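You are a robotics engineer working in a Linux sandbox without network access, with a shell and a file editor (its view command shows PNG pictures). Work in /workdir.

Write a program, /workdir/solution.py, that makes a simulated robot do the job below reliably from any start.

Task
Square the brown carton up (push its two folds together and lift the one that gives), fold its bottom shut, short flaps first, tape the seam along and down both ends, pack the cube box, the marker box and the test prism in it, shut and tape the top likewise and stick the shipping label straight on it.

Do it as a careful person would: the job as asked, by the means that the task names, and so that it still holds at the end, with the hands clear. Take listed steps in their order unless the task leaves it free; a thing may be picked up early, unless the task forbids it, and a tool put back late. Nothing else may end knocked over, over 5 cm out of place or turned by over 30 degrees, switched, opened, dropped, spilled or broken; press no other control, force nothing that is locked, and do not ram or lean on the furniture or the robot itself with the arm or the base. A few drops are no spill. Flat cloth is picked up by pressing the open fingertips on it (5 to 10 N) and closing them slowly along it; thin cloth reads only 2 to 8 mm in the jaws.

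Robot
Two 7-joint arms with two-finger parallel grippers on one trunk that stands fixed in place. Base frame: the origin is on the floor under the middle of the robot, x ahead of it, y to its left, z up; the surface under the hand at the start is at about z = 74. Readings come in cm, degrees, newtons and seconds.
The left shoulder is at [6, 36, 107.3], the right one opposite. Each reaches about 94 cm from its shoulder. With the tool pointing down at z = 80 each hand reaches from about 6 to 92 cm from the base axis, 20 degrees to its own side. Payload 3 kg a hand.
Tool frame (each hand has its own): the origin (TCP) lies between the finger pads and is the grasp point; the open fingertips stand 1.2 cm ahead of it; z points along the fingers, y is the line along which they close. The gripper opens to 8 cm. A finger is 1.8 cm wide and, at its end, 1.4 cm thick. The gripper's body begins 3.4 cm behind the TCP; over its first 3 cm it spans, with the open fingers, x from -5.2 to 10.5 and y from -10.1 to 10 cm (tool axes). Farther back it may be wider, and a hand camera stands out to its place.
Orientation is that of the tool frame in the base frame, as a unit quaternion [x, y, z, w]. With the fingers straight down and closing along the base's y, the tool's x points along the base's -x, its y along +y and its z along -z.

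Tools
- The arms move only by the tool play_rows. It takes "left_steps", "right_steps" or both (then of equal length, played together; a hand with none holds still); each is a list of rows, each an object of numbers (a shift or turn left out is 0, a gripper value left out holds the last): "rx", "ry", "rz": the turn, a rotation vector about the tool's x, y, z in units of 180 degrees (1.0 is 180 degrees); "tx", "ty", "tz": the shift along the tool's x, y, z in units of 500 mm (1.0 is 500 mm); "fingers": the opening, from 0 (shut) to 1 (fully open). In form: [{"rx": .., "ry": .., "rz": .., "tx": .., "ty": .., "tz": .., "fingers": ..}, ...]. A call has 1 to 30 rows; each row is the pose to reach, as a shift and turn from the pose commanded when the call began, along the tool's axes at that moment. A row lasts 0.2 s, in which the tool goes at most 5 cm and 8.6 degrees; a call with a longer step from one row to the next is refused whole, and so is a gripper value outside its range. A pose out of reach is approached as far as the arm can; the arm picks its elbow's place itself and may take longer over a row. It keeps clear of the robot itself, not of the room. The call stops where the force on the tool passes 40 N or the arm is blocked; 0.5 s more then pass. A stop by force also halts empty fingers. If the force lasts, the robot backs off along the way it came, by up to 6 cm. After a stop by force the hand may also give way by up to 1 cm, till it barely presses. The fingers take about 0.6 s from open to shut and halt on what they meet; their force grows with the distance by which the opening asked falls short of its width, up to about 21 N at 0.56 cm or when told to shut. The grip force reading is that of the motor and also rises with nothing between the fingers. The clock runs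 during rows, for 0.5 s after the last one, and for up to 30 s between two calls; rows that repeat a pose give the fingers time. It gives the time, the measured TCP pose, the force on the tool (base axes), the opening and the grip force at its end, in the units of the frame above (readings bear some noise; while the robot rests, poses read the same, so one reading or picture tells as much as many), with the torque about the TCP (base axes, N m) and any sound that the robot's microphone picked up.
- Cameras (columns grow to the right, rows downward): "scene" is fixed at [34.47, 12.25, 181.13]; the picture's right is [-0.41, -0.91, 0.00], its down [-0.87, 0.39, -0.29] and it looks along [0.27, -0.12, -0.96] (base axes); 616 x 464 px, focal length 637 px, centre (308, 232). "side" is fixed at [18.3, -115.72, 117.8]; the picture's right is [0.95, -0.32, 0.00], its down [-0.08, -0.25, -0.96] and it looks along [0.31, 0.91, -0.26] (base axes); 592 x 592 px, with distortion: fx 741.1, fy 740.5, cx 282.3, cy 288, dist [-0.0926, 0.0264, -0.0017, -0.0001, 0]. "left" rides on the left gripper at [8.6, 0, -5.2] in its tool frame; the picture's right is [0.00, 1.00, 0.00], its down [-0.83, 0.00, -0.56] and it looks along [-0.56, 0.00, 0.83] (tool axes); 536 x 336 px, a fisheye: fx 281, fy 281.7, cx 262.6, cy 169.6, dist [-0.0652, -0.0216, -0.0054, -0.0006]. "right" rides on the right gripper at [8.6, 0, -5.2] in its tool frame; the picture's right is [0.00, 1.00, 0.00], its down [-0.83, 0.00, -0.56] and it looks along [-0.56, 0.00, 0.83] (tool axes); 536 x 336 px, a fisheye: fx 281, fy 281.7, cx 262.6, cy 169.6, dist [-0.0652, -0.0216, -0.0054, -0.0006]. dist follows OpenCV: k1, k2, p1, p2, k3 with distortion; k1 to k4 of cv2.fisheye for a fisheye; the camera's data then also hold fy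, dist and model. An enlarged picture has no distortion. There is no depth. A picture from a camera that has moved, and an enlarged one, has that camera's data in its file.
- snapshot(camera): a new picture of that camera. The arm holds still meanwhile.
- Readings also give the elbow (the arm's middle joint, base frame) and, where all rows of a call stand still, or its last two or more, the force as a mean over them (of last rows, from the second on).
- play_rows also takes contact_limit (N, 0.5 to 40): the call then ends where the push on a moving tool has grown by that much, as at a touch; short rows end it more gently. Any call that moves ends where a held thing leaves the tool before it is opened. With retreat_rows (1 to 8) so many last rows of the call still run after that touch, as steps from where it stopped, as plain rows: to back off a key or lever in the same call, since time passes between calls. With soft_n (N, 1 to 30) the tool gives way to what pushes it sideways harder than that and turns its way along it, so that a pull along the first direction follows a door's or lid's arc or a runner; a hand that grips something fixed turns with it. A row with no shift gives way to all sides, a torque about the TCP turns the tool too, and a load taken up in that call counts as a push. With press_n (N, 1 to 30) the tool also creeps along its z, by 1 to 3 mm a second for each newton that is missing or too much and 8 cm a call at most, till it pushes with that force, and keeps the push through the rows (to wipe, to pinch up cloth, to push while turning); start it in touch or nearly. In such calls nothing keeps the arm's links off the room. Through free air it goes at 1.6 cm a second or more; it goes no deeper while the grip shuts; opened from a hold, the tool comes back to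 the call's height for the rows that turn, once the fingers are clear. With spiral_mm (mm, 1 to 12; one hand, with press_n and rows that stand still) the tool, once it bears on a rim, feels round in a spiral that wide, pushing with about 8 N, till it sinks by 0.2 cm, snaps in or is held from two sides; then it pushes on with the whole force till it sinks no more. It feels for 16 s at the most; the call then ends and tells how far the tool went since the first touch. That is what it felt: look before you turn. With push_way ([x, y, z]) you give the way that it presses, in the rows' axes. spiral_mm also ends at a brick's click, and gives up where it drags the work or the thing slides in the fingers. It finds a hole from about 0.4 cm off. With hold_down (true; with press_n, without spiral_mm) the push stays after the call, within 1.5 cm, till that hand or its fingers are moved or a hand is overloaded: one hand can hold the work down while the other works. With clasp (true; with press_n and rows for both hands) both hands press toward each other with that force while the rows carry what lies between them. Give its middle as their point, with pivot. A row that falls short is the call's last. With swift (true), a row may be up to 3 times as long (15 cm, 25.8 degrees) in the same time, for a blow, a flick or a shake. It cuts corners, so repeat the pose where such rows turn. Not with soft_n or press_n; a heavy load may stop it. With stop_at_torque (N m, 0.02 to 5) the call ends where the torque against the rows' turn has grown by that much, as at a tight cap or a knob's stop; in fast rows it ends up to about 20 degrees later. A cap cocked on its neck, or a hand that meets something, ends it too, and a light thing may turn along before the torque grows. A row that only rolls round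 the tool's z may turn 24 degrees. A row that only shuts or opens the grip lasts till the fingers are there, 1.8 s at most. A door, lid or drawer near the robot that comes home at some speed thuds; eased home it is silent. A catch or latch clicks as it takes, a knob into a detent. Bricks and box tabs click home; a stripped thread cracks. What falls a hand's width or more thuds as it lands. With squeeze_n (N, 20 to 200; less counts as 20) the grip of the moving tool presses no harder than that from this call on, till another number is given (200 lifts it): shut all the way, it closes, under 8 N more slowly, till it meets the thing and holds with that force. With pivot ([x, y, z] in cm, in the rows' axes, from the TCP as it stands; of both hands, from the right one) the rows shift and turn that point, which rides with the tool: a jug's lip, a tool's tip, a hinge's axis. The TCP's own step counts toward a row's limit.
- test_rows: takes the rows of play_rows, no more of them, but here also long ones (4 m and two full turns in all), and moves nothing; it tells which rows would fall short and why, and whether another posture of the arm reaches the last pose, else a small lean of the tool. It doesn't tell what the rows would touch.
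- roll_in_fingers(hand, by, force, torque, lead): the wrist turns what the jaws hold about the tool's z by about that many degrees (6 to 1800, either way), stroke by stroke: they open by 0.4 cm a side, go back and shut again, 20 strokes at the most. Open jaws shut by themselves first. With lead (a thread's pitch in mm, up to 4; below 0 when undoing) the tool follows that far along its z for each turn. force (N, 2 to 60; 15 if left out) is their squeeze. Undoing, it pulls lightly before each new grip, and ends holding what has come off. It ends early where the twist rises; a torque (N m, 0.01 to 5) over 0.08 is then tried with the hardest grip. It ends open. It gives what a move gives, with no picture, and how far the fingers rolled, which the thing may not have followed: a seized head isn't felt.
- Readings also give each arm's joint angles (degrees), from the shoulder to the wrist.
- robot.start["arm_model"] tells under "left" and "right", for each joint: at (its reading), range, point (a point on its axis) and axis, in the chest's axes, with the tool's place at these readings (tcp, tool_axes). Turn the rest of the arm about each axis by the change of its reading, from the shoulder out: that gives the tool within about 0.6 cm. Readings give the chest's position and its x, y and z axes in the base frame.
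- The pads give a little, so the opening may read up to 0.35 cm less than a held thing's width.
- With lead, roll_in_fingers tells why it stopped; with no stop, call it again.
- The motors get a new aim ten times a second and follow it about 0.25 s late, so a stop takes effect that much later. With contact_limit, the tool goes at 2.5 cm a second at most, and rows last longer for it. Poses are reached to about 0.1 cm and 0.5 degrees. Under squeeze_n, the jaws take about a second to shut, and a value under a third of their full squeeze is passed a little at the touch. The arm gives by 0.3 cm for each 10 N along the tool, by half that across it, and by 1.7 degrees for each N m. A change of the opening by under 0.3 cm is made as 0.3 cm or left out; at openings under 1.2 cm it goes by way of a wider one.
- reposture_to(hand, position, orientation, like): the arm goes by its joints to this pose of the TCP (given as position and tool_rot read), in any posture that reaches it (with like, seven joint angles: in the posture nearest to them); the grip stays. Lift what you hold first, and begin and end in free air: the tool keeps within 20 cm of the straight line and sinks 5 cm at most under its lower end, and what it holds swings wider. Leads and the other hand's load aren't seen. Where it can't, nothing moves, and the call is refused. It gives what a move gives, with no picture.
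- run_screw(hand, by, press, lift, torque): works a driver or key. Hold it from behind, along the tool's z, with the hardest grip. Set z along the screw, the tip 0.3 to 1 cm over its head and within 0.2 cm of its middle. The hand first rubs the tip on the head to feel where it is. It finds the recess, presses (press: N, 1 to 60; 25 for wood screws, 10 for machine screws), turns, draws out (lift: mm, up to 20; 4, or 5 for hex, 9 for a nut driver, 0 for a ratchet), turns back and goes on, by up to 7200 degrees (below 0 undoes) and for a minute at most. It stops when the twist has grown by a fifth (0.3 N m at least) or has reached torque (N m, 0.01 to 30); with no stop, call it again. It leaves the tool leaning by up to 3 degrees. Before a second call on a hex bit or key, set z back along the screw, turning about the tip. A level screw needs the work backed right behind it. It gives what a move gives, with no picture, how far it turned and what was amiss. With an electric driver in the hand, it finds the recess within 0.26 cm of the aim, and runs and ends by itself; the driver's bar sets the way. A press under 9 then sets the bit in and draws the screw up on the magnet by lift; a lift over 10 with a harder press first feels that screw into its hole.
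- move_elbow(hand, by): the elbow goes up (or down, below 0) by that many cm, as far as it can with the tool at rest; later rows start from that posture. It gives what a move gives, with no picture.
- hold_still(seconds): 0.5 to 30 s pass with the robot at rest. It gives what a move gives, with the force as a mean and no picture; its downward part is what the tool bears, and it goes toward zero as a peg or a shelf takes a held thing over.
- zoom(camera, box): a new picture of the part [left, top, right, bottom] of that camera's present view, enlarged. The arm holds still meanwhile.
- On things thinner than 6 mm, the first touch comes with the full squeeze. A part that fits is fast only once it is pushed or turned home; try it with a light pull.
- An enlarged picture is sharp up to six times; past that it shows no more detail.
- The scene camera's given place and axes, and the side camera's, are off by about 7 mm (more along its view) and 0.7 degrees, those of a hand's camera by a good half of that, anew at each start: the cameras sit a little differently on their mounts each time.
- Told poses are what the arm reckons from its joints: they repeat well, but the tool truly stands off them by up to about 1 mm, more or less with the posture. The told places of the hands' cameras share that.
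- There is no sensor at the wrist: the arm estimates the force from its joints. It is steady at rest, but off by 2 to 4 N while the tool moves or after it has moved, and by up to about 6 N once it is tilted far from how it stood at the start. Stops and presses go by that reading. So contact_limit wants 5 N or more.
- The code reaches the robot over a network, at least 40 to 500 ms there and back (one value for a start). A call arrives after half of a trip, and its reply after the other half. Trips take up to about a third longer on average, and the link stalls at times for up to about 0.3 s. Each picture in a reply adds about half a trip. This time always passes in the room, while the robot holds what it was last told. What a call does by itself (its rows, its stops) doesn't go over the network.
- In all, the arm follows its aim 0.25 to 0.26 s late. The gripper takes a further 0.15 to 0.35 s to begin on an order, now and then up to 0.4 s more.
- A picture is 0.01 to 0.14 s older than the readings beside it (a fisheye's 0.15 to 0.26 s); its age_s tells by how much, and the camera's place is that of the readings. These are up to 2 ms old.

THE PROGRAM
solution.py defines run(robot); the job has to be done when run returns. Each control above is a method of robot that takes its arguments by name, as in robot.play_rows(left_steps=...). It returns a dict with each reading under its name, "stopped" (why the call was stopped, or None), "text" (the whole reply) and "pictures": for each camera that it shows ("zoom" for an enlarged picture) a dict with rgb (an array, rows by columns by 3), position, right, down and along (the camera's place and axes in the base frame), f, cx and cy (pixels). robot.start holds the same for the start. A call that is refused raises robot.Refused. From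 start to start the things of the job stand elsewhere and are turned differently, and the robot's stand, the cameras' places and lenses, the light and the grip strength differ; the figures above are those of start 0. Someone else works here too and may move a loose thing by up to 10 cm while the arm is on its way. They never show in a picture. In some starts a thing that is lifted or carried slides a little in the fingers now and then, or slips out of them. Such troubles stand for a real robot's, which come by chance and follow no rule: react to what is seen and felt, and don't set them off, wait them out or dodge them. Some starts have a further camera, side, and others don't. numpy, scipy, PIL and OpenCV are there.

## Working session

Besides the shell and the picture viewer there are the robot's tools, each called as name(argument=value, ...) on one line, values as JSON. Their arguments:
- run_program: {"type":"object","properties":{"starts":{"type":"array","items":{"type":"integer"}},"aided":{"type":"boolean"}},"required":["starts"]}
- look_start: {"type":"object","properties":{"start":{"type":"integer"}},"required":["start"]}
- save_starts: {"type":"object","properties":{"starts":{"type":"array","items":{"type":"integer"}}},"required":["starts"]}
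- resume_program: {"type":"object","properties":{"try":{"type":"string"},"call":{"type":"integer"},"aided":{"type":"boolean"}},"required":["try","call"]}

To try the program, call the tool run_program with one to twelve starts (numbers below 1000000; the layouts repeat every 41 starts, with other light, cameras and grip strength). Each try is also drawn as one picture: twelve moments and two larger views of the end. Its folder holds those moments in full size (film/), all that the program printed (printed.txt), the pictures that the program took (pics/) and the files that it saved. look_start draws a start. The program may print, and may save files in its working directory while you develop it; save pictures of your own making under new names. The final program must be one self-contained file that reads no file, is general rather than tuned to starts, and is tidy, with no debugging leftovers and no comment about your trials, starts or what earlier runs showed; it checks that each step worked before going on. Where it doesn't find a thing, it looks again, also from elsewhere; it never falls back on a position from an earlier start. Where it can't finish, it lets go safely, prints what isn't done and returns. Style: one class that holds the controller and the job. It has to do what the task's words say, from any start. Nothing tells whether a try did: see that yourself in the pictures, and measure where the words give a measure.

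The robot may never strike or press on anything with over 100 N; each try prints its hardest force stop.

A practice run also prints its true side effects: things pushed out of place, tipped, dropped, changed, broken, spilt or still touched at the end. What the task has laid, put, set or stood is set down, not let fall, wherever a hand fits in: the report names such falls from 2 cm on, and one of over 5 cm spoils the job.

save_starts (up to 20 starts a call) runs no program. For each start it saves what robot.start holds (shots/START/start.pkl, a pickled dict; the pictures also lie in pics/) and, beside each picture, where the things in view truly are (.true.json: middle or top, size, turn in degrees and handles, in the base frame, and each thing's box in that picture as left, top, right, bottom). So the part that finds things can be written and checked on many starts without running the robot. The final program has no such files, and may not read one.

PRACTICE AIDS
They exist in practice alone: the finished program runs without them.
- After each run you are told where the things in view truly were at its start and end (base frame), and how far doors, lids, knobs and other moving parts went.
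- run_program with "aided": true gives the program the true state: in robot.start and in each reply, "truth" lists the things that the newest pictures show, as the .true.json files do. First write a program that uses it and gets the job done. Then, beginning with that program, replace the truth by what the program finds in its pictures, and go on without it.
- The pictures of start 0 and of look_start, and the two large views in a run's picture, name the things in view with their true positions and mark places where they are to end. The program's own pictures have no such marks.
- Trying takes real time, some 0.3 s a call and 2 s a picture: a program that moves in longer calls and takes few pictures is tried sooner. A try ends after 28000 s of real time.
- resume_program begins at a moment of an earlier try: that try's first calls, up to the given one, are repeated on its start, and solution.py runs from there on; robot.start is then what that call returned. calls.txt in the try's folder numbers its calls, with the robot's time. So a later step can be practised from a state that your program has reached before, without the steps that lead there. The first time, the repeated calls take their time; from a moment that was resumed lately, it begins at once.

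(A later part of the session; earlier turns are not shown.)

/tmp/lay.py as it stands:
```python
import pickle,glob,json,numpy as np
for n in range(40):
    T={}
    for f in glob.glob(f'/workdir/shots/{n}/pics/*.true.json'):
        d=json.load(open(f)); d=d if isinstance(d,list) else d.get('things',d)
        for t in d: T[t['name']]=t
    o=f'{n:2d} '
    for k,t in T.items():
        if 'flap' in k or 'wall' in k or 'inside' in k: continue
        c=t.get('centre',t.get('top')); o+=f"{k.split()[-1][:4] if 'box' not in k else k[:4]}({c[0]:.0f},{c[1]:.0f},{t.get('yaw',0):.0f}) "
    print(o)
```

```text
truly, at the start (base frame, cm): brown carton middle [57.5, 3.0, 74.2], turned -90.0 degrees; cube box middle [63.6, 43.0, 75.5], turned 6.0 degrees; brown carton inside top [53.0, 3.0, 82.3], turned -90.0 degrees; marker box middle [48.7, 20.0, 75.7], turned -30.0 degrees; test prism middle [51.0, 42.9, 75.8], turned -119.0 degrees; shipping label middle [73.0, 30.0, 81.5], turned -90.0 degrees; brown carton back bottom flap middle [48.4, -13.0, 75.1], turned to 0.0 degrees (shut 90.0, open 0.0); brown carton front bottom flap middle [48.4, 3.0, 74.2], turned to 0.0 degrees (shut 90.0, open 0.0); brown carton back wall middle [57.5, -13.0, 75.1], turned to 178.0 degrees (shut 90.0, open 0.0); brown carton right bottom flap middle [48.8, -16.0, 74.5], turned to -0.0 degrees (shut 90.0, open 0.0); brown carton left bottom flap middle [48.8, 6.0, 74.8], turned to 0.0 degrees (shut 90.0, open 0.0); brown carton right wall middle [57.5, -16.0, 74.5], turned to 2.0 degrees (shut 90.0, open 0.0); brown carton left wall middle [57.5, 6.0, 74.8], turned to 2.0 degrees (shut 90.0, open 0.0); label feeder middle [75.6, 30.0, 77.7], turned -90.0 degrees; brown carton back top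 flap middle [66.6, -13.0, 75.1], turned to 0.0 degrees (shut 90.0, open 0.0); brown carton front top flap middle [66.6, 3.0, 74.2], turned to 0.0 degrees (shut 90.0, open 0.0)
truly, at the end (base frame, cm): brown carton middle [59.9, -12.8, 79.3], turned -73.0 degrees; cube box middle [49.5, -7.5, 76.2], turned -162.0 degrees; brown carton inside top [52.1, -15.1, 74.8], turned -73.0 degrees; marker box middle [51.5, -15.6, 76.4], turned 2.0 degrees; test prism middle [51.3, -16.5, 79.9], turned -83.0 degrees; shipping label middle [55.9, -14.2, 84.5], turned -163.0 degrees; brown carton right top flap middle [54.1, -22.2, 83.9], turned to 90.8 degrees (shut 90.0, open 0.0); brown carton back top flap middle [48.3, -16.8, 84.3], turned to 89.9 degrees (shut 90.0, open 0.0); brown carton left top flap middle [50.2, -8.5, 83.9], turned to 89.9 degrees (shut 90.0, open 0.0); brown carton left wall middle [48.9, -4.6, 79.2], turned to 88.2 degrees (shut 90.0, open 0.0); brown carton right wall middle [55.3, -26.1, 79.2], turned to 88.2 degrees (shut 90.0, open 0.0); brown carton back wall middle [44.4, -17.9, 79.2], turned to 91.8 degrees (shut 90.0, open 0.0); brown carton front top flap middle [56.0, -13.9, 84.3], turned to 90.2 degrees (shut 90.0, open 0.0); red tape gun middle [59.7, -38.2, 76.9], turned 5.0 degrees
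truly, parts that move: brown carton back bottom flap turns from 90 (shut) to 0 (open) degrees: 0 at the start, -93.8 to 90.3 on the way, 89.9 at the end; brown carton front bottom flap turns from 90 (shut) to 0 (open) degrees: 0 at the start, -89.8 to 90.3 on the way, 89.9 at the end; brown carton back wall turns from 90 (shut) to 0 (open) degrees: 178 at the start, 45 to 178 on the way, 91.8 at the end; brown carton right bottom flap turns from 90 (shut) to 0 (open) degrees: -0 at the start, -0 to 150.6 on the way, 89.7 at the end; brown carton left bottom flap turns from 90 (shut) to 0 (open) degrees: 0 at the start, 0 to 151.7 on the way, 89.7 at the end; brown carton right wall turns from 90 (shut) to 0 (open) degrees: 2 at the start, 2 to 135 on the way, 88.2 at the end; brown carton left wall turns from 90 (shut) to 0 (open) degrees: 2 at the start, 2 to 135 on the way, 88.2 at the end; brown carton back top flap turns from 90 (shut) to 0 (open) degrees: 0 at the start, -88.9 to 90.3 on the way, 89.9 at the end
The carton is packed, taped and labelled.

start 105: the program ran to its end; ended at 1378 s after 507 calls; force stops 0; side effects: none; picture: runs/082_start105/film.png
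truly, at the start (base frame, cm): brown carton middle [55.9, -9.0, 74.2], turned -4.0 degrees; cube box middle [46.9, 21.0, 75.5], turned -107.0 degrees; brown carton inside top [55.6, -13.4, 82.3], turned -4.0 degrees; marker box middle [62.2, 13.4, 75.7], turned -163.0 degrees; test prism middle [50.3, 35.9, 75.8], turned -10.0 degrees; shipping label middle [76.1, 15.7, 81.5], turned -118.0 degrees; brown carton back bottom flap middle [71.3, -19.1, 75.1], turned to 0.0 degrees (shut 90.0, open 0.0); brown carton right bottom flap middle [74.3, -18.9, 74.5], turned to -0.0 degrees (shut 90.0, open 0.0); brown carton front bottom flap middle [55.3, -18.1, 74.2], turned to 0.0 degrees (shut 90.0, open 0.0); brown carton back wall middle [71.9, -10.0, 75.1], turned to 178.0 degrees (shut 90.0, open 0.0); brown carton left bottom flap middle [52.3, -17.5, 74.8], turned to 0.0 degrees (shut 90.0, open 0.0); brown carton left wall middle [52.9, -8.8, 74.8], turned to 2.0 degrees (shut 90.0, open 0.0); brown carton left top flap middle [53.5, -0.1, 74.8], turned to 0.0 degrees (shut 90.0, open 0.0); brown carton front top flap middle [56.5, 0.1, 74.2], turned to 0.0 degrees (shut 90.0, open 0.0); brown carton back top flap middle [72.4, -0.9, 75.1], turned to 0.0 degrees (shut 90.0, open 0.0); red tape gun middle [68.8, -45.8, 76.9], turned -14.0 degrees
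truly, at the end (base frame, cm): brown carton middle [58.6, -13.4, 79.3], turned -73.0 degrees; cube box middle [48.7, -8.4, 76.2], turned 11.0 degrees; brown carton inside top [50.7, -15.7, 74.8], turned -73.0 degrees; marker box middle [50.5, -15.9, 76.2], turned 8.0 degrees; test prism middle [50.3, -15.5, 79.7], turned -83.0 degrees; shipping label middle [54.6, -14.6, 84.5], turned -164.0 degrees; brown carton right top flap middle [52.7, -22.8, 83.9], turned to 90.6 degrees (shut 90.0, open 0.0); brown carton back top flap middle [46.9, -17.3, 84.3], turned to 89.9 degrees (shut 90.0, open 0.0); brown carton left top flap middle [48.9, -9.1, 83.9], turned to 89.9 degrees (shut 90.0, open 0.0); brown carton left wall middle [47.6, -5.2, 79.2], turned to 88.2 degrees (shut 90.0, open 0.0); brown carton right wall middle [54.0, -26.7, 79.2], turned to 88.2 degrees (shut 90.0, open 0.0); brown carton back wall middle [43.0, -18.5, 79.2], turned to 91.8 degrees (shut 90.0, open 0.0); brown carton front top flap middle [54.7, -14.5, 84.3], turned to 90.2 degrees (shut 90.0, open 0.0); brown carton right bottom flap middle [52.7, -22.8, 74.6], turned to 89.7 degrees (shut 90.0, open 0.0)
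truly, parts that move: brown carton back bottom flap turns from 90 (shut) to 0 (open) degrees: 0 at the start, -93.6 to 90.3 on the way, 89.9 at the end; brown carton right bottom flap turns from 90 (shut) to 0 (open) degrees: -0 at the start, -0 to 151.7 on the way, 89.7 at the end; brown carton front bottom flap turns from 90 (shut) to 0 (open) degrees: 0 at the start, -90.3 to 90.3 on the way, 89.9 at the end; brown carton back wall turns from 90 (shut) to 0 (open) degrees: 178 at the start, 45 to 178 on the way, 91.8 at the end; brown carton left bottom flap turns from 90 (shut) to 0 (open) degrees: 0 at the start, 0 to 151 on the way, 89.7 at the end; brown carton left wall turns from 90 (shut) to 0 (open) degrees: 2 at the start, 2 to 135 on the way, 88.2 at the end; brown carton left top flap turns from 90 (shut) to 0 (open) degrees: 0 at the start, 0 to 139.6 on the way, 89.9 at the end; brown carton front top flap turns from 90 (shut) to 0 (open) degrees: 0 at the start, -92.4 to 90.3 on the way, 90.2 at the end
The carton is packed, taped and labelled.

start 107: the program ran to its end; ended at 1380 s after 529 calls; force stops 0; side effects: none; picture: runs/082_start107/film.png
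truly, at the start (base frame, cm): brown carton middle [69.0, -5.4, 74.2], turned -93.0 degrees; cube box middle [69.8, 15.1, 75.5], turned -119.0 degrees; brown carton inside top [64.5, -5.2, 82.3], turned -93.0 degrees; marker box middle [69.2, 36.0, 75.7], turned -111.0 degrees; test prism middle [62.7, 25.4, 75.8], turned -104.0 degrees; shipping label middle [84.6, 22.3, 81.5], turned -83.0 degrees; brown carton back wall middle [68.2, -21.3, 75.1], turned to 178.0 degrees (shut 90.0, open 0.0); brown carton right wall middle [68.1, -24.4, 74.5], turned to 2.0 degrees (shut 90.0, open 0.0); brown carton back bottom flap middle [59.1, -20.9, 75.1], turned to 0.0 degrees (shut 90.0, open 0.0); brown carton right bottom flap middle [59.3, -23.9, 74.5], turned to -0.0 degrees (shut 90.0, open 0.0); brown carton back top flap middle [77.3, -21.8, 75.1], turned to 0.0 degrees (shut 90.0, open 0.0); brown carton right top flap middle [76.8, -24.7, 74.5], turned to -0.0 degrees (shut 90.0, open 0.0); red tape gun middle [72.4, -39.3, 76.9], turned -19.0 degrees; brown carton front bottom flap middle [59.8, -4.9, 74.2], turned to 0.0 degrees (shut 90.0, open 0.0); brown carton left wall middle [69.1, -2.4, 74.8], turned to 2.0 degrees (shut 90.0, open 0.0); brown carton left bottom flap middle [60.4, -1.9, 74.8], turned to 0.0 degrees (shut 90.0, open 0.0)
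truly, at the end (base frame, cm): brown carton middle [62.2, -11.4, 79.2], turned -73.0 degrees; cube box middle [52.7, -5.9, 76.2], turned -163.0 degrees; brown carton inside top [54.3, -13.8, 74.8], turned -73.0 degrees; marker box middle [53.9, -14.2, 76.2], turned -174.0 degrees; test prism middle [53.8, -13.3, 79.7], turned -83.0 degrees; shipping label middle [58.1, -13.0, 84.5], turned -164.0 degrees; brown carton right top flap middle [56.3, -20.9, 83.9], turned to 89.9 degrees (shut 90.0, open 0.0); brown carton back top flap middle [50.5, -15.4, 84.3], turned to 89.9 degrees (shut 90.0, open 0.0); brown carton left top flap middle [52.4, -7.2, 83.9], turned to 89.9 degrees (shut 90.0, open 0.0); brown carton right wall middle [57.6, -24.7, 79.2], turned to 88.2 degrees (shut 90.0, open 0.0); brown carton front top flap middle [58.3, -12.6, 84.3], turned to 90.2 degrees (shut 90.0, open 0.0); brown carton back wall middle [46.6, -16.6, 79.2], turned to 91.8 degrees (shut 90.0, open 0.0); brown carton left wall middle [51.1, -3.3, 79.2], turned to 88.2 degrees (shut 90.0, open 0.0); brown carton right bottom flap middle [56.3, -20.9, 74.5], turned to 89.7 degrees (shut 90.0, open 0.0); brown carton back bottom flap middle [50.5, -15.4, 74.2], turned to 90.0 degrees (shut 90.0, open 0.0)
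truly, parts that move: brown carton back wall turns from 90 (shut) to 0 (open) degrees: 178 at the start, 45 to 178 on the way, 91.8 at the end; brown carton right wall turns from 90 (shut) to 0 (open) degrees: 2 at the start, 2 to 135 on the way, 88.2 at the end; brown carton back bottom flap turns from 90 (shut) to 0 (open) degrees: 0 at the start, -93.9 to 90.3 on the way, 90 at the end; brown carton right bottom flap turns from 90 (shut) to 0 (open) degrees: -0 at the start, -0 to 151.4 on the way, 89.7 at the end; brown carton back top flap turns from 90 (shut) to 0 (open) degrees: 0 at the start, -89 to 90.3 on the way, 89.9 at the end; brown carton right top flap turns from 90 (shut) to 0 (open) degrees: -0 at the start, -2.1 to 148.1 on the way, 89.9 at the end; brown carton front bottom flap turns from 90 (shut) to 0 (open) degrees: 0 at the start, -90 to 90.4 on the way, 90 at the end; brown carton left wall turns from 90 (shut) to 0 (open) degrees: 2 at the start, 2 to 135 on the way, 88.2 at the end
The carton is packed, taped and labelled.

start 108: the program ran to its end; ended at 1281 s after 508 calls; force stops 0; side effects: none; picture: runs/082_start108/film.png
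truly, at the start (base frame, cm): brown carton middle [54.2, -5.0, 74.2], turned -71.0 degrees; cube box middle [47.4, 27.4, 75.5], turned 82.0 degrees; brown carton inside top [50.0, -6.4, 82.3], turned -71.0 degrees; marker box middle [57.4, 19.4, 75.7], turned 60.0 degrees; test prism middle [56.4, 33.8, 75.8], turned -153.0 degrees; shipping label middle [73.1, 18.6, 81.5], turned -108.0 degrees; brown carton back top flap middle [67.9, -17.3, 75.1], turned to 0.0 degrees (shut 90.0, open 0.0); brown carton back wall middle [59.3, -20.2, 75.1], turned to 178.0 degrees (shut 90.0, open 0.0); brown carton right wall middle [60.2, -23.0, 74.5], turned to 2.0 degrees (shut 90.0, open 0.0); brown carton back bottom flap middle [50.6, -23.1, 75.1], turned to 0.0 degrees (shut 90.0, open 0.0); brown carton right bottom flap middle [52.0, -25.8, 74.5], turned to -0.0 degrees (shut 90.0, open 0.0); red tape gun middle [68.8, -36.2, 76.9], turned 14.0 degrees; brown carton front top flap middle [62.8, -2.1, 74.2], turned to 0.0 degrees (shut 90.0, open 0.0); brown carton left top flap middle [61.5, 0.6, 74.8], turned to 0.0 degrees (shut 90.0, open 0.0); brown carton left wall middle [53.2, -2.2, 74.8], turned to 2.0 degrees (shut 90.0, open 0.0); brown carton front bottom flap middle [45.5, -7.9, 74.2], turned to 0.0 degrees (shut 90.0, open 0.0)
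truly, at the end (base frame, cm): brown carton middle [58.2, -12.7, 79.3], turned -73.0 degrees; cube box middle [48.0, -7.7, 76.2], turned -163.0 degrees; brown carton inside top [50.4, -15.2, 74.8], turned -73.0 degrees; marker box middle [50.2, -15.5, 76.2], turned -173.0 degrees; test prism middle [49.7, -15.7, 79.8], turned -83.0 degrees; shipping label middle [54.0, -14.1, 84.5], turned -163.0 degrees; brown carton right top flap middle [52.5, -22.3, 83.9], turned to 90.9 degrees (shut 90.0, open 0.0); brown carton back top flap middle [46.6, -16.9, 84.3], turned to 89.9 degrees (shut 90.0, open 0.0); brown carton left top flap middle [48.5, -8.6, 83.9], turned to 89.9 degrees (shut 90.0, open 0.0); brown carton left wall middle [47.1, -4.8, 79.2], turned to 88.1 degrees (shut 90.0, open 0.0); brown carton right wall middle [53.8, -26.1, 79.2], turned to 88.1 degrees (shut 90.0, open 0.0); brown carton back wall middle [42.8, -18.1, 79.2], turned to 91.9 degrees (shut 90.0, open 0.0); brown carton front top flap middle [54.3, -14.0, 84.3], turned to 90.2 degrees (shut 90.0, open 0.0); brown carton right bottom flap middle [52.5, -22.3, 74.6], turned to 89.7 degrees (shut 90.0, open 0.0)
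truly, parts that move: brown carton back top flap turns from 90 (shut) to 0 (open) degrees: 0 at the start, -89.1 to 90.3 on the way, 89.9 at the end; brown carton back wall turns from 90 (shut) to 0 (open) degrees: 178 at the start, 45 to 178 on the way, 91.9 at the end; brown carton right wall turns from 90 (shut) to 0 (open) degrees: 2 at the start, 2 to 135 on the way, 88.1 at the end; brown carton back bottom flap turns from 90 (shut) to 0 (open) degrees: 0 at the start, -95.5 to 90.3 on the way, 89.9 at the end; brown carton right bottom flap turns from 90 (shut) to 0 (open) degrees: -0 at the start, -0 to 150.9 on the way, 89.7 at the end; brown carton front top flap turns from 90 (shut) to 0 (open) degrees: 0 at the start, -91.7 to 90.3 on the way, 90.2 at the end; brown carton left top flap turns from 90 (shut) to 0 (open) degrees: 0 at the start, 0 to 139.5 on the way, 89.9 at the end; brown carton left wall turns from 90 (shut) to 0 (open) degrees: 2 at the start, 2 to 135 on the way, 88.1 at the end
The carton is packed, taped and labelled.

start 109: the program ran to its end; ended at 1295 s after 516 calls; force stops 0; side effects: none; picture: runs/082_start109/film.png
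truly, at the start (base frame, cm): brown carton middle [67.6, -6.2, 74.2], turned -67.0 degrees; cube box middle [52.2, 9.4, 75.5], turned -179.0 degrees; brown carton inside top [63.5, -7.9, 82.3], turned -67.0 degrees; marker box middle [68.8, 17.2, 75.7], turned -71.0 degrees; test prism middle [53.2, 21.9, 75.8], turned 24.0 degrees; shipping label middle [77.8, 27.3, 81.5], turned -85.0 degrees; brown carton back bottom flap middle [65.3, -24.5, 75.1], turned to 0.0 degrees (shut 90.0, open 0.0); brown carton front bottom flap middle [59.2, -9.7, 74.2], turned to 0.0 degrees (shut 90.0, open 0.0); brown carton right bottom flap middle [66.9, -27.1, 74.5], turned to -0.0 degrees (shut 90.0, open 0.0); brown carton left bottom flap middle [58.4, -6.8, 74.8], turned to 0.0 degrees (shut 90.0, open 0.0); brown carton back wall middle [73.8, -21.0, 75.1], turned to 178.0 degrees (shut 90.0, open 0.0); brown carton right wall middle [74.9, -23.8, 74.5], turned to 2.0 degrees (shut 90.0, open 0.0); brown carton left wall middle [66.5, -3.5, 74.8], turned to 2.0 degrees (shut 90.0, open 0.0); label feeder middle [80.4, 27.5, 77.7], turned -85.0 degrees; brown carton back top flap middle [82.2, -17.5, 75.1], turned to 0.0 degrees (shut 90.0, open 0.0); brown carton right top flap middle [83.0, -20.4, 74.5], turned to -0.0 degrees (shut 90.0, open 0.0)
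truly, at the end (base frame, cm): brown carton middle [62.1, -11.7, 79.3], turned -72.0 degrees; cube box middle [52.3, -6.6, 76.2], turned 17.0 degrees; brown carton inside top [54.3, -14.2, 74.8], turned -72.0 degrees; marker box middle [53.7, -14.6, 76.2], turned 8.0 degrees; test prism middle [53.8, -13.4, 79.7], turned 99.0 degrees; shipping label middle [58.1, -13.3, 84.5], turned -162.0 degrees; brown carton right top flap middle [56.4, -21.2, 83.9], turned to 89.9 degrees (shut 90.0, open 0.0); brown carton back top flap middle [50.5, -15.9, 84.3], turned to 89.9 degrees (shut 90.0, open 0.0); brown carton left top flap middle [52.3, -7.6, 83.9], turned to 89.9 degrees (shut 90.0, open 0.0); brown carton back wall middle [46.7, -17.2, 79.2], turned to 91.9 degrees (shut 90.0, open 0.0); brown carton right wall middle [57.8, -25.1, 79.2], turned to 88.1 degrees (shut 90.0, open 0.0); brown carton left wall middle [50.9, -3.8, 79.2], turned to 88.1 degrees (shut 90.0, open 0.0); brown carton front top flap middle [58.2, -12.9, 84.3], turned to 90.2 degrees (shut 90.0, open 0.0); brown carton right bottom flap middle [56.4, -21.2, 74.6], turned to 89.7 degrees (shut 90.0, open 0.0)
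truly, parts that move: brown carton back bottom flap turns from 90 (shut) to 0 (open) degrees: 0 at the start, -93.9 to 90.3 on the way, 89.9 at the end; brown carton front bottom flap turns from 90 (shut) to 0 (open) degrees: 0 at the start, -90.4 to 90.3 on the way, 89.9 at the end; brown carton right bottom flap turns from 90 (shut) to 0 (open) degrees: -0 at the start, -0 to 150.5 on the way, 89.7 at the end; brown carton left bottom flap turns from 90 (shut) to 0 (open) degrees: 0 at the start, 0 to 149.8 on the way, 89.7 at the end; brown carton back wall turns from 90 (shut) to 0 (open) degrees: 178 at the start, 45 to 178 on the way, 91.9 at the end; brown carton right wall turns from 90 (shut) to 0 (open) degrees: 2 at the start, 2 to 135 on the way, 88.1 at the end; brown carton left wall turns from 90 (shut) to 0 (open) degrees: 2 at the start, 2 to 135 on the way, 88.1 at the end; brown carton back top flap turns from 90 (shut) to 0 (open) degrees: 0 at the start, -89.6 to 90.3 on the way, 89.9 at the end
The carton is packed, taped and labelled.

start 111: the program ran to its end; ended at 1386 s after 496 calls; force stops 0; side effects: none; picture: runs/082_start111/film.png
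truly, at the start (base frame, cm): brown carton middle [62.5, -7.0, 74.2], turned -90.0 degrees; cube box middle [51.3, 20.0, 75.5], turned 0.0 degrees; brown carton inside top [58.0, -7.0, 82.3], turned -90.0 degrees; marker box middle [59.9, 20.8, 75.7], turned -80.0 degrees; test prism middle [53.2, 33.4, 75.8], turned -51.0 degrees; shipping label middle [78.0, 20.0, 81.5], turned -90.0 degrees; brown carton back wall middle [62.5, -23.0, 75.1], turned to 178.0 degrees (shut 90.0, open 0.0); brown carton back bottom flap middle [53.4, -23.0, 75.1], turned to 0.0 degrees (shut 90.0, open 0.0); brown carton right wall middle [62.5, -26.0, 74.5], turned to 2.0 degrees (shut 90.0, open 0.0); brown carton back top flap middle [71.6, -23.0, 75.1], turned to 0.0 degrees (shut 90.0, open 0.0); brown carton right bottom flap middle [53.8, -26.0, 74.5], turned to -0.0 degrees (shut 90.0, open 0.0); brown carton right top flap middle [71.3, -26.0, 74.5], turned to -0.0 degrees (shut 90.0, open 0.0); brown carton left wall middle [62.5, -4.0, 74.8], turned to 2.0 degrees (shut 90.0, open 0.0); brown carton front bottom flap middle [53.4, -7.0, 74.2], turned to 0.0 degrees (shut 90.0, open 0.0); brown carton left bottom flap middle [53.8, -4.0, 74.8], turned to 0.0 degrees (shut 90.0, open 0.0); brown carton front top flap middle [71.6, -7.0, 74.2], turned to 0.0 degrees (shut 90.0, open 0.0)
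truly, at the end (base frame, cm): brown carton middle [62.2, -11.4, 79.3], turned -73.0 degrees; cube box middle [52.5, -6.4, 76.2], turned 11.0 degrees; brown carton inside top [54.4, -13.7, 74.8], turned -73.0 degrees; marker box middle [53.6, -14.4, 76.3], turned -174.0 degrees; test prism middle [52.9, -15.9, 79.7], turned -79.0 degrees; shipping label middle [58.4, -13.0, 84.5], turned -164.0 degrees; brown carton right top flap middle [56.4, -20.8, 83.9], turned to 89.9 degrees (shut 90.0, open 0.0); brown carton back top flap middle [50.6, -15.4, 84.3], turned to 89.9 degrees (shut 90.0, open 0.0); brown carton left top flap middle [52.5, -7.1, 83.9], turned to 89.9 degrees (shut 90.0, open 0.0); brown carton right wall middle [57.7, -24.7, 79.2], turned to 88.1 degrees (shut 90.0, open 0.0); brown carton left wall middle [51.2, -3.3, 79.2], turned to 88.1 degrees (shut 90.0, open 0.0); brown carton back wall middle [46.7, -16.6, 79.2], turned to 91.9 degrees (shut 90.0, open 0.0); brown carton front top flap middle [58.3, -12.6, 84.3], turned to 90.2 degrees (shut 90.0, open 0.0); brown carton right bottom flap middle [56.4, -20.8, 74.6], turned to 89.7 degrees (shut 90.0, open 0.0)
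truly, parts that move: brown carton back wall turns from 90 (shut) to 0 (open) degrees: 178 at the start, 45 to 178 on the way, 91.9 at the end; brown carton back bottom flap turns from 90 (shut) to 0 (open) degrees: 0 at the start, -93.5 to 90.3 on the way, 89.9 at the end; brown carton right wall turns from 90 (shut) to 0 (open) degrees: 2 at the start, 2 to 135 on the way, 88.1 at the end; brown carton back top flap turns from 90 (shut) to 0 (open) degrees: 0 at the start, -89 to 90.3 on the way, 89.9 at the end; brown carton right bottom flap turns from 90 (shut) to 0 (open) degrees: -0 at the start, -0.4 to 150.7 on the way, 89.7 at the end; brown carton right top flap turns from 90 (shut) to 0 (open) degrees: -0 at the start, -4.8 to 149 on the way, 89.9 at the end; brown carton left wall turns from 90 (shut) to 0 (open) degrees: 2 at the start, 2 to 135 on the way, 88.1 at the end; brown carton front bottom flap turns from 90 (shut) to 0 (open) degrees: 0 at the start, -89.8 to 90.3 on the way, 89.9 at the end
The carton is packed, taped and labelled.
```

```bash
cd /workdir && ls runs/082_start40 runs/082_start40/film && tail -32 runs/082_start40/calls.txt | cut -c1-200 && ls runs/082_start40/pics | tail -12
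```

```text
runs/082_start40:
calls.txt
film
film.png
pics
printed.txt
solution.py

runs/082_start40/film:
00_0s.png
01_40s.png
02_79s.png
03_117s.png
04_195s.png
05_285s.png
06_402s.png
07_561s.png
08_777s.png
09_911s.png
10_1072s.png
11_1229s.png
463 1169.2 s zoom
464 1171.8 s reposture_to
465 1173.6 s play_rows
466 1173.7 s snapshot
467 1175.7 s reposture_to
468 1177.1 s play_rows
469 1177.2 s snapshot
470 1179.6 s reposture_to
471 1180.8 s play_rows
472 1180.9 s snapshot
473 1183.7 s play_rows
474 1186.1 s reposture_to
475 1187.2 s hold_still
476 1187.3 s snapshot
477 1189.7 s reposture_to
478 1191.2 s reposture_to
479 1192.8 s reposture_to
480 1195.2 s play_rows
481 1196.8 s play_rows
482 1203.4 s play_rows
483 1209.5 s play_rows
484 1211.1 s play_rows
485 1212.5 s play_rows
486 1214.7 s reposture_to
487 1217.0 s reposture_to
488 1219.2 s reposture_to
489 1221.4 s reposture_to
490 1222.5 s hold_still
491 1222.6 s snapshot
492 1224.8 s reposture_to
493 1226.7 s reposture_to
494 1228.6 s reposture_to
518_zoom.json
518_zoom.png
521_left.json
521_left.png
524_right.json
524_right.png
527_left.json
527_left.png
531_right.json
531_right.png
547_right.json
547_right.png
```

View /workdir/runs/082_start40/film.png

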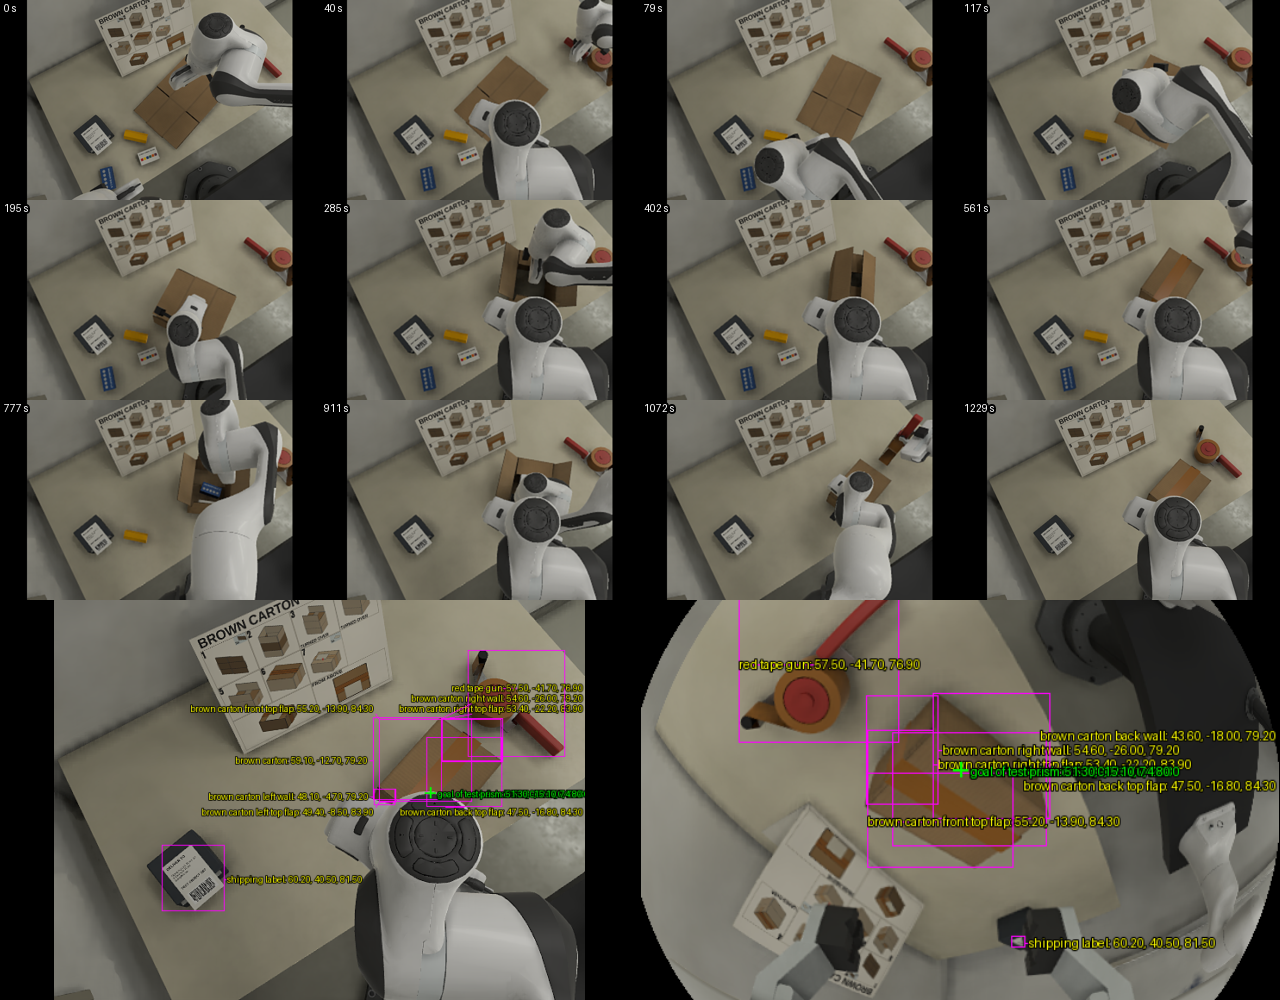

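save_starts(starts=[40])

```text
shots/40: start.pkl, pics/000_scene.true.json, pics/000_right.true.json, pics/000_left.true.json, pics/000_side.true.json
```

```bash
cd /workdir && cat dry.py && cat lay.py && sed -n 1,200p src/d_look.py
```

```text
"""kinematic dry run over layouts: python dry.py 0 1 2"""
from vt import *
import sys, json, traceback
from lay import truth
def table(n):
    import json
    f=f'shots/{n}/pics/000_scene'; d=json.load(open(f+'.json')); im=cv2.imread(f+'.png')[:,:,::-1].astype(float)+4
    v=CartonJob.view_of({**d,'rgb':im}); return v
TAB=json.load(open('tab.json'))
class Refused(Exception): pass
class Dry(CartonJob):
    def __init__(s,n):
        r=R0(n); r.Refused=Refused; CartonJob.__init__(s,r); s.now=dict(s.now); s.T=truth(n); s.n=n; s.notes=[]; s.op={'left':8,'right':8}; s.stage=''; s.legs=0
    def note(s,t):
        t=f'{s.stage}:{t}'
        if t not in s.notes: s.notes.append(t)
    def opening(s,h): return s.op[h]
    def force(s,h): s.fl=not getattr(s,'fl',0); return Z*0
    def wait(s,t): pass
    def picture(s,*a): return None
    def call(s,c,**a):
        if c=='move_elbow':
            if getattr(s,'loud',0): print('elbow',a,s.lastplan[0],s.lastplan[1][a['hand']][0].round())
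            setq(s,a['hand'],s.lastplan[1][a['hand']][0]); return
        assert c=='reposture_to',c; setq(s,a['hand'],a['like']); s.legs+=1; return {'stopped':None}
    def try_move(s,step=3.5,swing=7.5,rest=2,options=None,**paths):
        who=sys._getframe(1); who=who.f_back if who.f_code.co_name=='move' else who; name=who.f_code.co_name
        count=max(map(len,paths.values())); paths={h:[s.aim[h],*p]+[p[-1]]*(count-len(p)) for h,p in paths.items()}
        for h,p in in_steps(paths,3,7).items():
            tr,short=follow(s.arm[h],s.joints(h)[None],p)
            if short[0]>.6: s.note(f'{name} {h} short {short[0]:.0f}')
            balls=arm_balls(s.arm[h],tr[:,0]); 
            for k,bx in s.things.items():
                if k in('carton','label') or k=='tape gun' and name in('grasp_gun','slide_gun','withdraw','grip','lay_gun_down','take_gun','release_gun') or k=='feeder' and name in('take_label','grip') and s.stage=='label' or k==getattr(s,'item',0): continue
                g=np.min([distance_to(balls,b)-s.arm[h].radius for b in bx],0)
                if g.min()<-.2: s.note(f'{name} {h} ball{g.min(0).argmin()} {k} {g.min():.0f}')
            setq(s,h,tr[-1,0]); s.aim[h]=p[-1][:2]
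            if getattr(s,'loud',0)==h: print(name,p[-1][0].round(),tr[-1,0].round().astype(int),short.round(1))
            if len(p[-1])>2: s.op[h]=p[-1][2]
        s.sounds.append('rip')
        if name=='grip' and s.op['right']==0: s.op['right']=2.15
        if name=='grip' and s.op['left']==0 and s.stage=='pack': s.op['left']=ITEMS[s.item][1]
    def prepare(s,*ch):
        s.costs=[]; who=sys._getframe(1).f_code.co_name
        try: return CartonJob.prepare(s,*ch)
        finally:
            if min(s.costs)>22: s.note(f'{who} cost {min(s.costs):.0f}')
    def plan(s,keep=None,**p):
        s.lastplan=r=CartonJob.plan(s,keep,**p); s.costs=getattr(s,'costs',[])+[r[0]]; return r
    def clasp(s,goals,*a):
        f=s.force; k=[0]
        def force(h): k[0]+=1; return s.carton.u*(-20 if k[0]==3 else 0)
        s.force=force; CartonJob.clasp(s,goals,*a); del s.force
    def survey(s):
        T=s.T; s.near_edge,s.left_end,s.right_end,lx,ly,lyaw=TAB[str(s.n)]
        s.station=place(max(55,s.near_edge+15),-10,STATION_YAW); s.note_leaflet(place(lx,ly,lyaw))
        g=T.get('red tape gun') or dict(handles=[[s.near_edge+15,-45,0]],yaw=0); s.note_gun(place(*g['handles'][0][:2],g['yaw']))
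        c=T['brown carton']; s.note_carton(place(*c['centre'][:2],c['yaw'],opening=2),lying_shape(2))
        l=T['shipping label']; s.note_label(place(*l['centre'][:2],l['yaw']-90))
        for k in ITEMS:
            if k in T: s.note_item(k,place(*T[k]['centre'][:2],T[k]['yaw']+90*(k=='test prism')))
            else: s.note('no '+k)
        s.gun_home=s.gun; s.home=dict(s.items); s.lookout_views(None)
    def lookout_views(s,*a,**k): s.go_to_lookouts(); return []
    def look_at_carton(s,shape,extras,spread):
        s.lookout_views(); c=s.carton; e=extras[0]; c=place(*c.at[:2],c.yaw,opening=e[0],flaps=np.array(e[1:],float)); s.note_carton(c,shape(e)); return c
    def find_gun(s,v): s.gun.score=1; return s.gun
    def find_label(s,v): return s.label
    def find_item(s,v,name): return s.items.get(name) or s.home[name]
    def drag_item(s,name,way):
        a=s.items[name].at; CartonJob.drag_item(s,name,way); s.note(f'DRAG {name[:4]} {(s.items[name].at-a)[:2].round()} {way[-1].yaw-way[0].yaw:.0f}')
    def pack_item(s,name):
        s.item=name
        if name in s.home: CartonJob.pack_item(s,name)
        s.item=0
    def bare_stretches(s):
        top=s.hinge()+CARD*Z
        for hand,end in zip(HANDS,(-1,1)):
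            out=end*s.carton.u; s.prepare(*({hand:[(top+13*side+17*Z,frame(leaning(side,5),x=side))]} for side in (turn(Z,by)@out for by in (0,-15,15))))
        return 0
    def lies_in_carton(s,name):
        c=s.carton; s.prepare({"left":[(c.at-2*c.v+33*Z,frame(leaning(c.v,25),x=-c.v))]}); return True
    def label_skew(s): s.lookout_views(); return 0
def dry(n,until=None):
    j=Dry(n); t0=time.time()
    for name,step in zip("survey room square stand splay short long tape turn pack short2 long2 tape2 label tidy".split(),j.steps().values()):
        j.stage=name
        if name==until: return j
        try: step()
        except Exception as e:
            j.note('FAIL '+(str(e) if isinstance(e,RuntimeError) else repr(e)[:100])+' in '+'>'.join(f.name for f in traceback.extract_tb(e.__traceback__)[1:5]))
            j.held=dict.fromkeys(HANDS)
            for h in HANDS: j.carry(h); setq(j,h,j.lookout_posture(h,j.station.at))
            if name in('room','square','stand','turn'): break
    print(n,'xe',j.near_edge,'st',j.station.at[:2],'legs',j.legs,'cpu %.0f'%(time.time()-t0),' | '.join(j.notes),flush=True)
    return j
if __name__=='__main__':
    for n in sys.argv[1:]: dry(int(n))
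import json,glob,numpy as np
from lib import *
def truth(s):
    T={}
    for f in sorted(glob.glob(f'shots/{s}/pics/*.true.json')):
        d=json.load(open(f))
        for t in (d if isinstance(d,list) else d['things']): T[t['name'].replace('brown carton ','')]=t
    if 'brown carton' not in T:
        w=T.get('right wall') or T.get('back wall') or T.get('left wall'); v=-A(w['axis']); u=np.cross(v,Z)
        off={'right':11,'back':27,'left':5}[w['name'].split()[2]]
        T['brown carton']=dict(centre=list(A(w['pivot'])-u*off),yaw=float(np.degrees(np.arctan2(u[1],u[0]))))
    return T
def rect(t):
    c=A(t['centre'][:2]); a,b=t['size'][:2]; R=rot(Z,t['yaw'])[:2,:2]
    return A([c+R@A([i*a/2,j*b/2]) for i,j in((1,1),(-1,1),(-1,-1),(1,-1))])
if __name__=='__main__':
    import cv2
    ims=[]
    for s in range(40):
        T=truth(s); im=np.full((270,390,3),255,np.uint8); f=lambda P:np.int32([[195-p[1]*2.8,270-(p[0]-22)*2.8] for p in P])
        c=T['brown carton']; C=A(c['centre'][:2]); R=rot(Z,c['yaw'])[:2,:2]
        cv2.fillPoly(im,[f([C+R@A(p) for p in((-11,-13.1),(27,-13.1),(27,13.1),(-11,13.1))])],(90,140,190))
        cv2.polylines(im,[f([C+R@A(p) for p in((5,-13.1),(5,-5))])],0,(0,0,0))
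        for n,t in T.items():
            if 'size' in t and 'centre' in t and n!='brown carton':
                col={'cube box':(160,160,160),'marker box':(200,80,0),'test prism':(0,200,255),'shipping label':(0,0,0),'red tape gun':(0,0,255)}.get(n,(0,160,0))
                cv2.polylines(im,[f(rect(t))],1,col,2)
        for x in(40,60,80,100): cv2.line(im,tuple(f([(x,70)])[0]),tuple(f([(x,66)])[0]),(0,0,0))
        cv2.line(im,tuple(f([(22,0)])[0]),tuple(f([(28,0)])[0]),(0,0,0))
        cv2.putText(im,str(s),(5,20),0,.7,(0,0,0),2); cv2.rectangle(im,(0,0),(389,269),(200,200,200)); ims.append(im)
    cv2.imwrite('v/a.png',np.vstack([np.hstack(ims[i:i+5]) for i in range(0,40,5)]))
    print(sorted({n for s in range(40) for n in truth(s)}))
    # ------------------------------------------------------------ seeing

    @staticmethod
    def view_of(picture):
        dist = vec(*picture["dist"]) if picture.get("model") == "fisheye" else None
        return SimpleNamespace(position=vec(*picture["position"]), rgb=np.ascontiguousarray(picture["rgb"]), dist=dist,
                               axes=np.column_stack([unit(picture[key]) for key in ("right", "down", "along")]),
                               focal=vec(picture["f"], picture.get("fy", picture["f"])),
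                               centre=vec(picture["cx"], picture["cy"]))

    def camera_of(self, hand, picture):
        """A hand's camera in its tool frame, with the table's colour and the error of its mount, both still unknown."""
        view, (position, axes) = self.view_of(picture), self.pose(hand)
        view.position, view.axes = axes.T @ (view.position - position), axes.T @ view.axes
        view.table, view.error = None, np.zeros(6)
        return view

    @staticmethod
    def corrected(view, error):
        """The view of a camera that sits off its told place by a shift (cm) and a turn (degrees) in the tool frame."""
        twist = Rotation.from_rotvec(np.radians(view.tool @ error[3:])).as_matrix()
        return SimpleNamespace(**{**vars(view), "position": view.position + view.tool @ error[:3],
                                  "axes": twist @ view.axes})

    def picture(self, hand, point=None, radius=None):
        """A view from a hand's camera: all of it, or the ball of that radius round the point, enlarged."""
        camera, (position, axes) = self.camera[hand], self.pose(hand)
        box = None
        if radius:
            local = axes.T @ (point - position)
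            size = vec(*camera.rgb.shape[1::-1])
            half = size / size[1] * camera.focal[0] * np.arctan(radius / np.linalg.norm(local - camera.position))
            middle = np.clip(project(camera, local), half, size - half)
            box = [int(v) for v in (*(middle - half), *(middle + half))] if half[1] < 0.35 * size[1] else None
        if box:
            picture = self.call("zoom", camera=hand, box=box)["pictures"]["zoom"]
        else:
            picture = self.call("snapshot", camera=hand)["pictures"][hand]
        return self.develop(hand, picture)

    def develop(self, hand, picture):
        """Add the tones to a picture, and the part of it that the robot hides."""
        camera, view = self.camera[hand], self.view_of(picture)
        position, view.tool = self.pose(hand)
        view.hand = hand
        view = self.corrected(view, camera.error)
        hidden = np.zeros(view.rgb.shape[:2], np.uint8)
        if view.dist is not None:
            hidden[:] = 1
            cv2.circle(hidden, np.int32(view.centre).tolist(), int(0.9 * view.focal[0]), 0, -1)
        inner = self.opening(hand) / 2 - 0.2
        for side in (1, -1):
            for low, high in (((-1.2, inner, -1.5), (1.2, inner + 2.2, 1.5)),
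                              ((-1.6, inner + 0.6, -3.6), (1.6, inner + 3.6, -0.5)),
                              ((-3, 0, -6), (3, 10.3, -3.2))):
                pixels = project(view, position + cuboid(low, high) * (1, side, 1) @ view.tool.T)
                cv2.fillConvexPoly(hidden, cv2.convexHull(np.int32(np.clip(pixels, -5000, 5000))), 1)
        second = self.arm[other(hand)]
        for ball, radius in zip(arm_balls(second, self.joints(other(hand))), second.radius):
            if unit(ball - view.position) @ view.axes[:, 2] > 0.3:
                rim = disc(0, 0, radius + 1, 0) @ frame(ball - view.position, x=view.axes[:, 0]).T + ball
                cv2.fillConvexPoly(hidden, np.int32(np.clip(project(view, rim), -5000, 5000)), 1)
        view.hidden = hidden.astype(np.float32)
        if camera.table is None:
            camera.table = self.table_colour(view)
        view.tones = tones(view.rgb, camera.table)
        return view

    @staticmethod
    def table_colour(view):
        """The commonest bright colour on the middle of the table."""
        spots = np.array([[(x, y, TABLE) for x in np.arange(55, 72, 0.5)] for y in np.arange(-60, 42, 0.5)])
        pixels = project(view, spots)
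        colours = sample(cv2.blur(view.rgb, (3, 3)), pixels)[sample(view.hidden, pixels, 1.0) < 0.5].astype(float) + 1
        colours = colours[colours[:, 1] > np.median(colours[:, 1])]
        warmth = np.log(colours[:, 0] / colours[:, 2])
        counts, edges = np.histogram(warmth, np.arange(-0.5, 1, 0.02))
        return np.median(colours[np.abs(warmth - edges[counts.argmax()] - 0.01) < 0.04], axis=0)

    @staticmethod
    def filled_mask(view, colours, gap):
        """A colour mask with print, other holes and gaps of that many pixels filled."""
        mask = cv2.morphologyEx(colour_mask(view, *colours), cv2.MORPH_OPEN, np.ones((3, 3), np.uint8))
        mask = cv2.morphologyEx(mask, cv2.MORPH_CLOSE, cv2.getStructuringElement(cv2.MORPH_ELLIPSE, (gap | 1,) * 2))
        contours = cv2.findContours(mask, cv2.RETR_EXTERNAL, cv2.CHAIN_APPROX_SIMPLE)[0]
        return cv2.drawContours(mask, contours, -1, 1, -1)

    def search(self, views, name, shape, colours, area, yaws, near=None):
        """Find a rigid thing on the table by its colours; gives its place, or None."""
        points = np.vstack(shape)
        middle = (points.min(0) + points.max(0)) / 2
        radius = np.linalg.norm(points - middle, axis=1).max()
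        seeds = []
        for view in views:
            top = self.without_others(overhead(view), name)
            mask = self.filled_mask(top, colours, 1) * (top.hidden < 0.5)
            for blob in blobs(cv2.morphologyEx(mask, cv2.MORPH_CLOSE, np.ones((7, 7), np.uint8)), 9 * area * 0.35)[:6]:
                spot = on_level(top, blob.mean(0), TABLE + middle[2])
                close = near is None or np.linalg.norm((spot - near)[:2]) < 20
                if close and len(blob) < 9 * area * 5 and self.on_table(spot):
                    seeds += [spot] * all(np.linalg.norm(spot - seed) > 0.4 * radius for seed in seeds)
        best, best_score = None, 0.0
        for seed in seeds:
            parts = [self.without_others(close_up(view, seed, radius * 1.3 + 3, 150), name) for view in views]
            parts = sorted(parts, key=lambda part: part.hidden.mean() + np.linalg.norm(part.position - seed) / 100)[:3]
            masks = [self.filled_mask(part, colours, int(55 / radius)) for part in parts]
            shown = 1 - np.array([part.hidden for part in parts])

            def model(values, _=None):
                return standing_at(shape, *values)

            def score(values):
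                drawn = np.array([outline(part, model(values))[0] for part in parts])
                return (drawn * shown * masks).sum() / ((drawn * (0.75 * shown + 0.25)).sum() + 50)

            starts = sorted(([*(seed - turn(Z, yaw) @ middle)[:2], yaw] for yaw in yaws), key=score)
            for start in starts[-2:]:
                values, agree = fit(parts, masks, model, start, (10, 10, 40),
                                    np.minimum(radius / 3, (6, 6, 3, 3, 2, 1.2, 0.7, 0.7)))
                if agree * score(values) > best_score and self.on_table(values):
                    best, best_score = values, agree * score(values)
        return place(*best, score=best_score) if best_score > 0.25 else None

    def on_table(self, spots):
        x, y = spots[..., 0], spots[..., 1]
        return (x > self.near_edge) & (x < self.near_edge + 66) & (y > self.right_end + 1) & (y < self.left_end - 1)

    def without_others(self, view, name):
        """The view with the fixtures, and the floor, hidden where they could be taken for the named thing."""
        alike = {"cube box": ("leaflet", "feeder"), "label": ("leaflet",), "carton": ("tape gun", "label"),
                 "test prism": ("tape gun",)}
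        hulls = [cv2.convexHull(np.float32(project(view, corners(box))))[:, 0]
                 for thing in alike.get(name, ()) for box in self.things.get(thing, ())]
        hidden = np.maximum(view.hidden, draw(view, hulls))
        if name == "cube box":
            hidden[~self.on_table(table_spots(view) - X + Y)] = 1
        return SimpleNamespace(**{**vars(view), "hidden": hidden})

    def find_table(self, views):
        """The table's near edge and its two ends: the lines beyond which little has the table's colour."""
        tops = [overhead(view) for view in views]
        seen = sum(1 - top.hidden for top in tops)
        off = sum((cv2.blur(top.tones[1] - top.tones[0], (3, 3)) > 0.028) * (1 - top.hidden) for top in tops)
        xs = on_level(tops[0], [(0, row) for row in range(len(seen))], TABLE)[:, 0]
        ys = on_level(tops[0], [(column, 0) for column in range(seen.shape[1])], TABLE)[:, 1]

        def first_off(part, axis, candidates, values):
            share = ((off * part).sum(axis) + 1) / ((seen * part).sum(axis) + 1)
            return values[candidates & (share > 0.6)]

        self.near_edge = first_off(np.abs(ys + 10) < 50, 1, xs < 60, xs).max(initial=18)
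        strip = (np.abs(xs - self.near_edge - 24) < 22)[:, None]
        self.right_end = first_off(strip, 0, ys < -60, ys).max(initial=-78)
        self.left_end = max(first_off(strip, 0, ys > 40, ys).min(initial=58), self.right_end + TABLE_LENGTH - 5)

    def find_leaflet(self, views):
        """The leaflet, by its lower part, which stands out against the table."""
        tops = [overhead(view) for view in views]
        masks, feet = [], []
        for top in tops:
            spots = table_spots(top)
            pale = colour_mask(top, "pale") * self.on_table(spots) * self.on_table(spots + 7 * Y) * (top.hidden < 0.5)
            masks.append(cv2.morphologyEx(pale, cv2.MORPH_OPEN, np.ones((3, 3), np.uint8)))
            feet += [spots[blob[:, 1], blob[:, 0]] for blob in blobs(masks[-1], 2500)[:1]]
            covered = cv2.dilate(colour_mask(top, "brown", "dark", "red"), np.ones((5, 5), np.uint8))
            top.hidden = np.maximum(top.hidden, np.float32(covered | ~self.on_table(spots)))
        if not feet:
            return None
        feet = np.vstack(feet)
        front = np.percentile(feet[:, 0], 2)
        start = (front, np.median(feet[feet[:, 0] < front + 8, 1]), 0)
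        values, _ = fit(tops, masks, lambda values, _: standing_at([corners(LEAFLET)], *values), start, (10, 10, 20),
                        (8, 8, 5, 5, 3, 3, 1.5, 1.5, 0.9, 0.9))
        return place(*values)

    def find_label(self, views):
        """The label on its feeder; its x points to the free end."""
        feeder = self.search(views, "label", [cuboid((-6, -5.9, 0), (6, 5.9, FEEDER_HEIGHT))], ("dark", "white"), 150,
                             range(0, 90, 15))
        label = feeder and self.search(views, "label", LABEL_SHAPE, ("white",), 90, range(0, 180, 15), feeder.at)
        if label and (label.at - feeder.at) @ label.u < 0:
            label = place(*label.at[:2], label.yaw + 180)
        return label

    def find_item(self, views, name):
        length, width, _, colours, shape = ITEMS[name]
        return self.search(views, name, shape, colours, length * width, range(0, 180, 15))

    def find_gun(self, views):
        near = None
        for view in views:
            top = overhead(view)
            red = cv2.morphologyEx(colour_mask(top, "red") * (top.hidden < 0.5), cv2.MORPH_CLOSE,
                                   np.ones((3, 3), np.uint8))
            parts = blobs(red, 120)[:2]
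            if len(parts) == 2:
                handle, hub = sorted(parts, key=lambda part: np.divide(*np.linalg.eigvalsh(np.cov(part.T))))
                handle = on_level(top, handle.mean(0), TABLE + GUN_LEVEL)
                hub = on_level(top, hub.mean(0), TABLE + 2 * GUN_LEVEL)
                parts = [close_up(each, (handle + hub) / 2, 16) for each in views]
```

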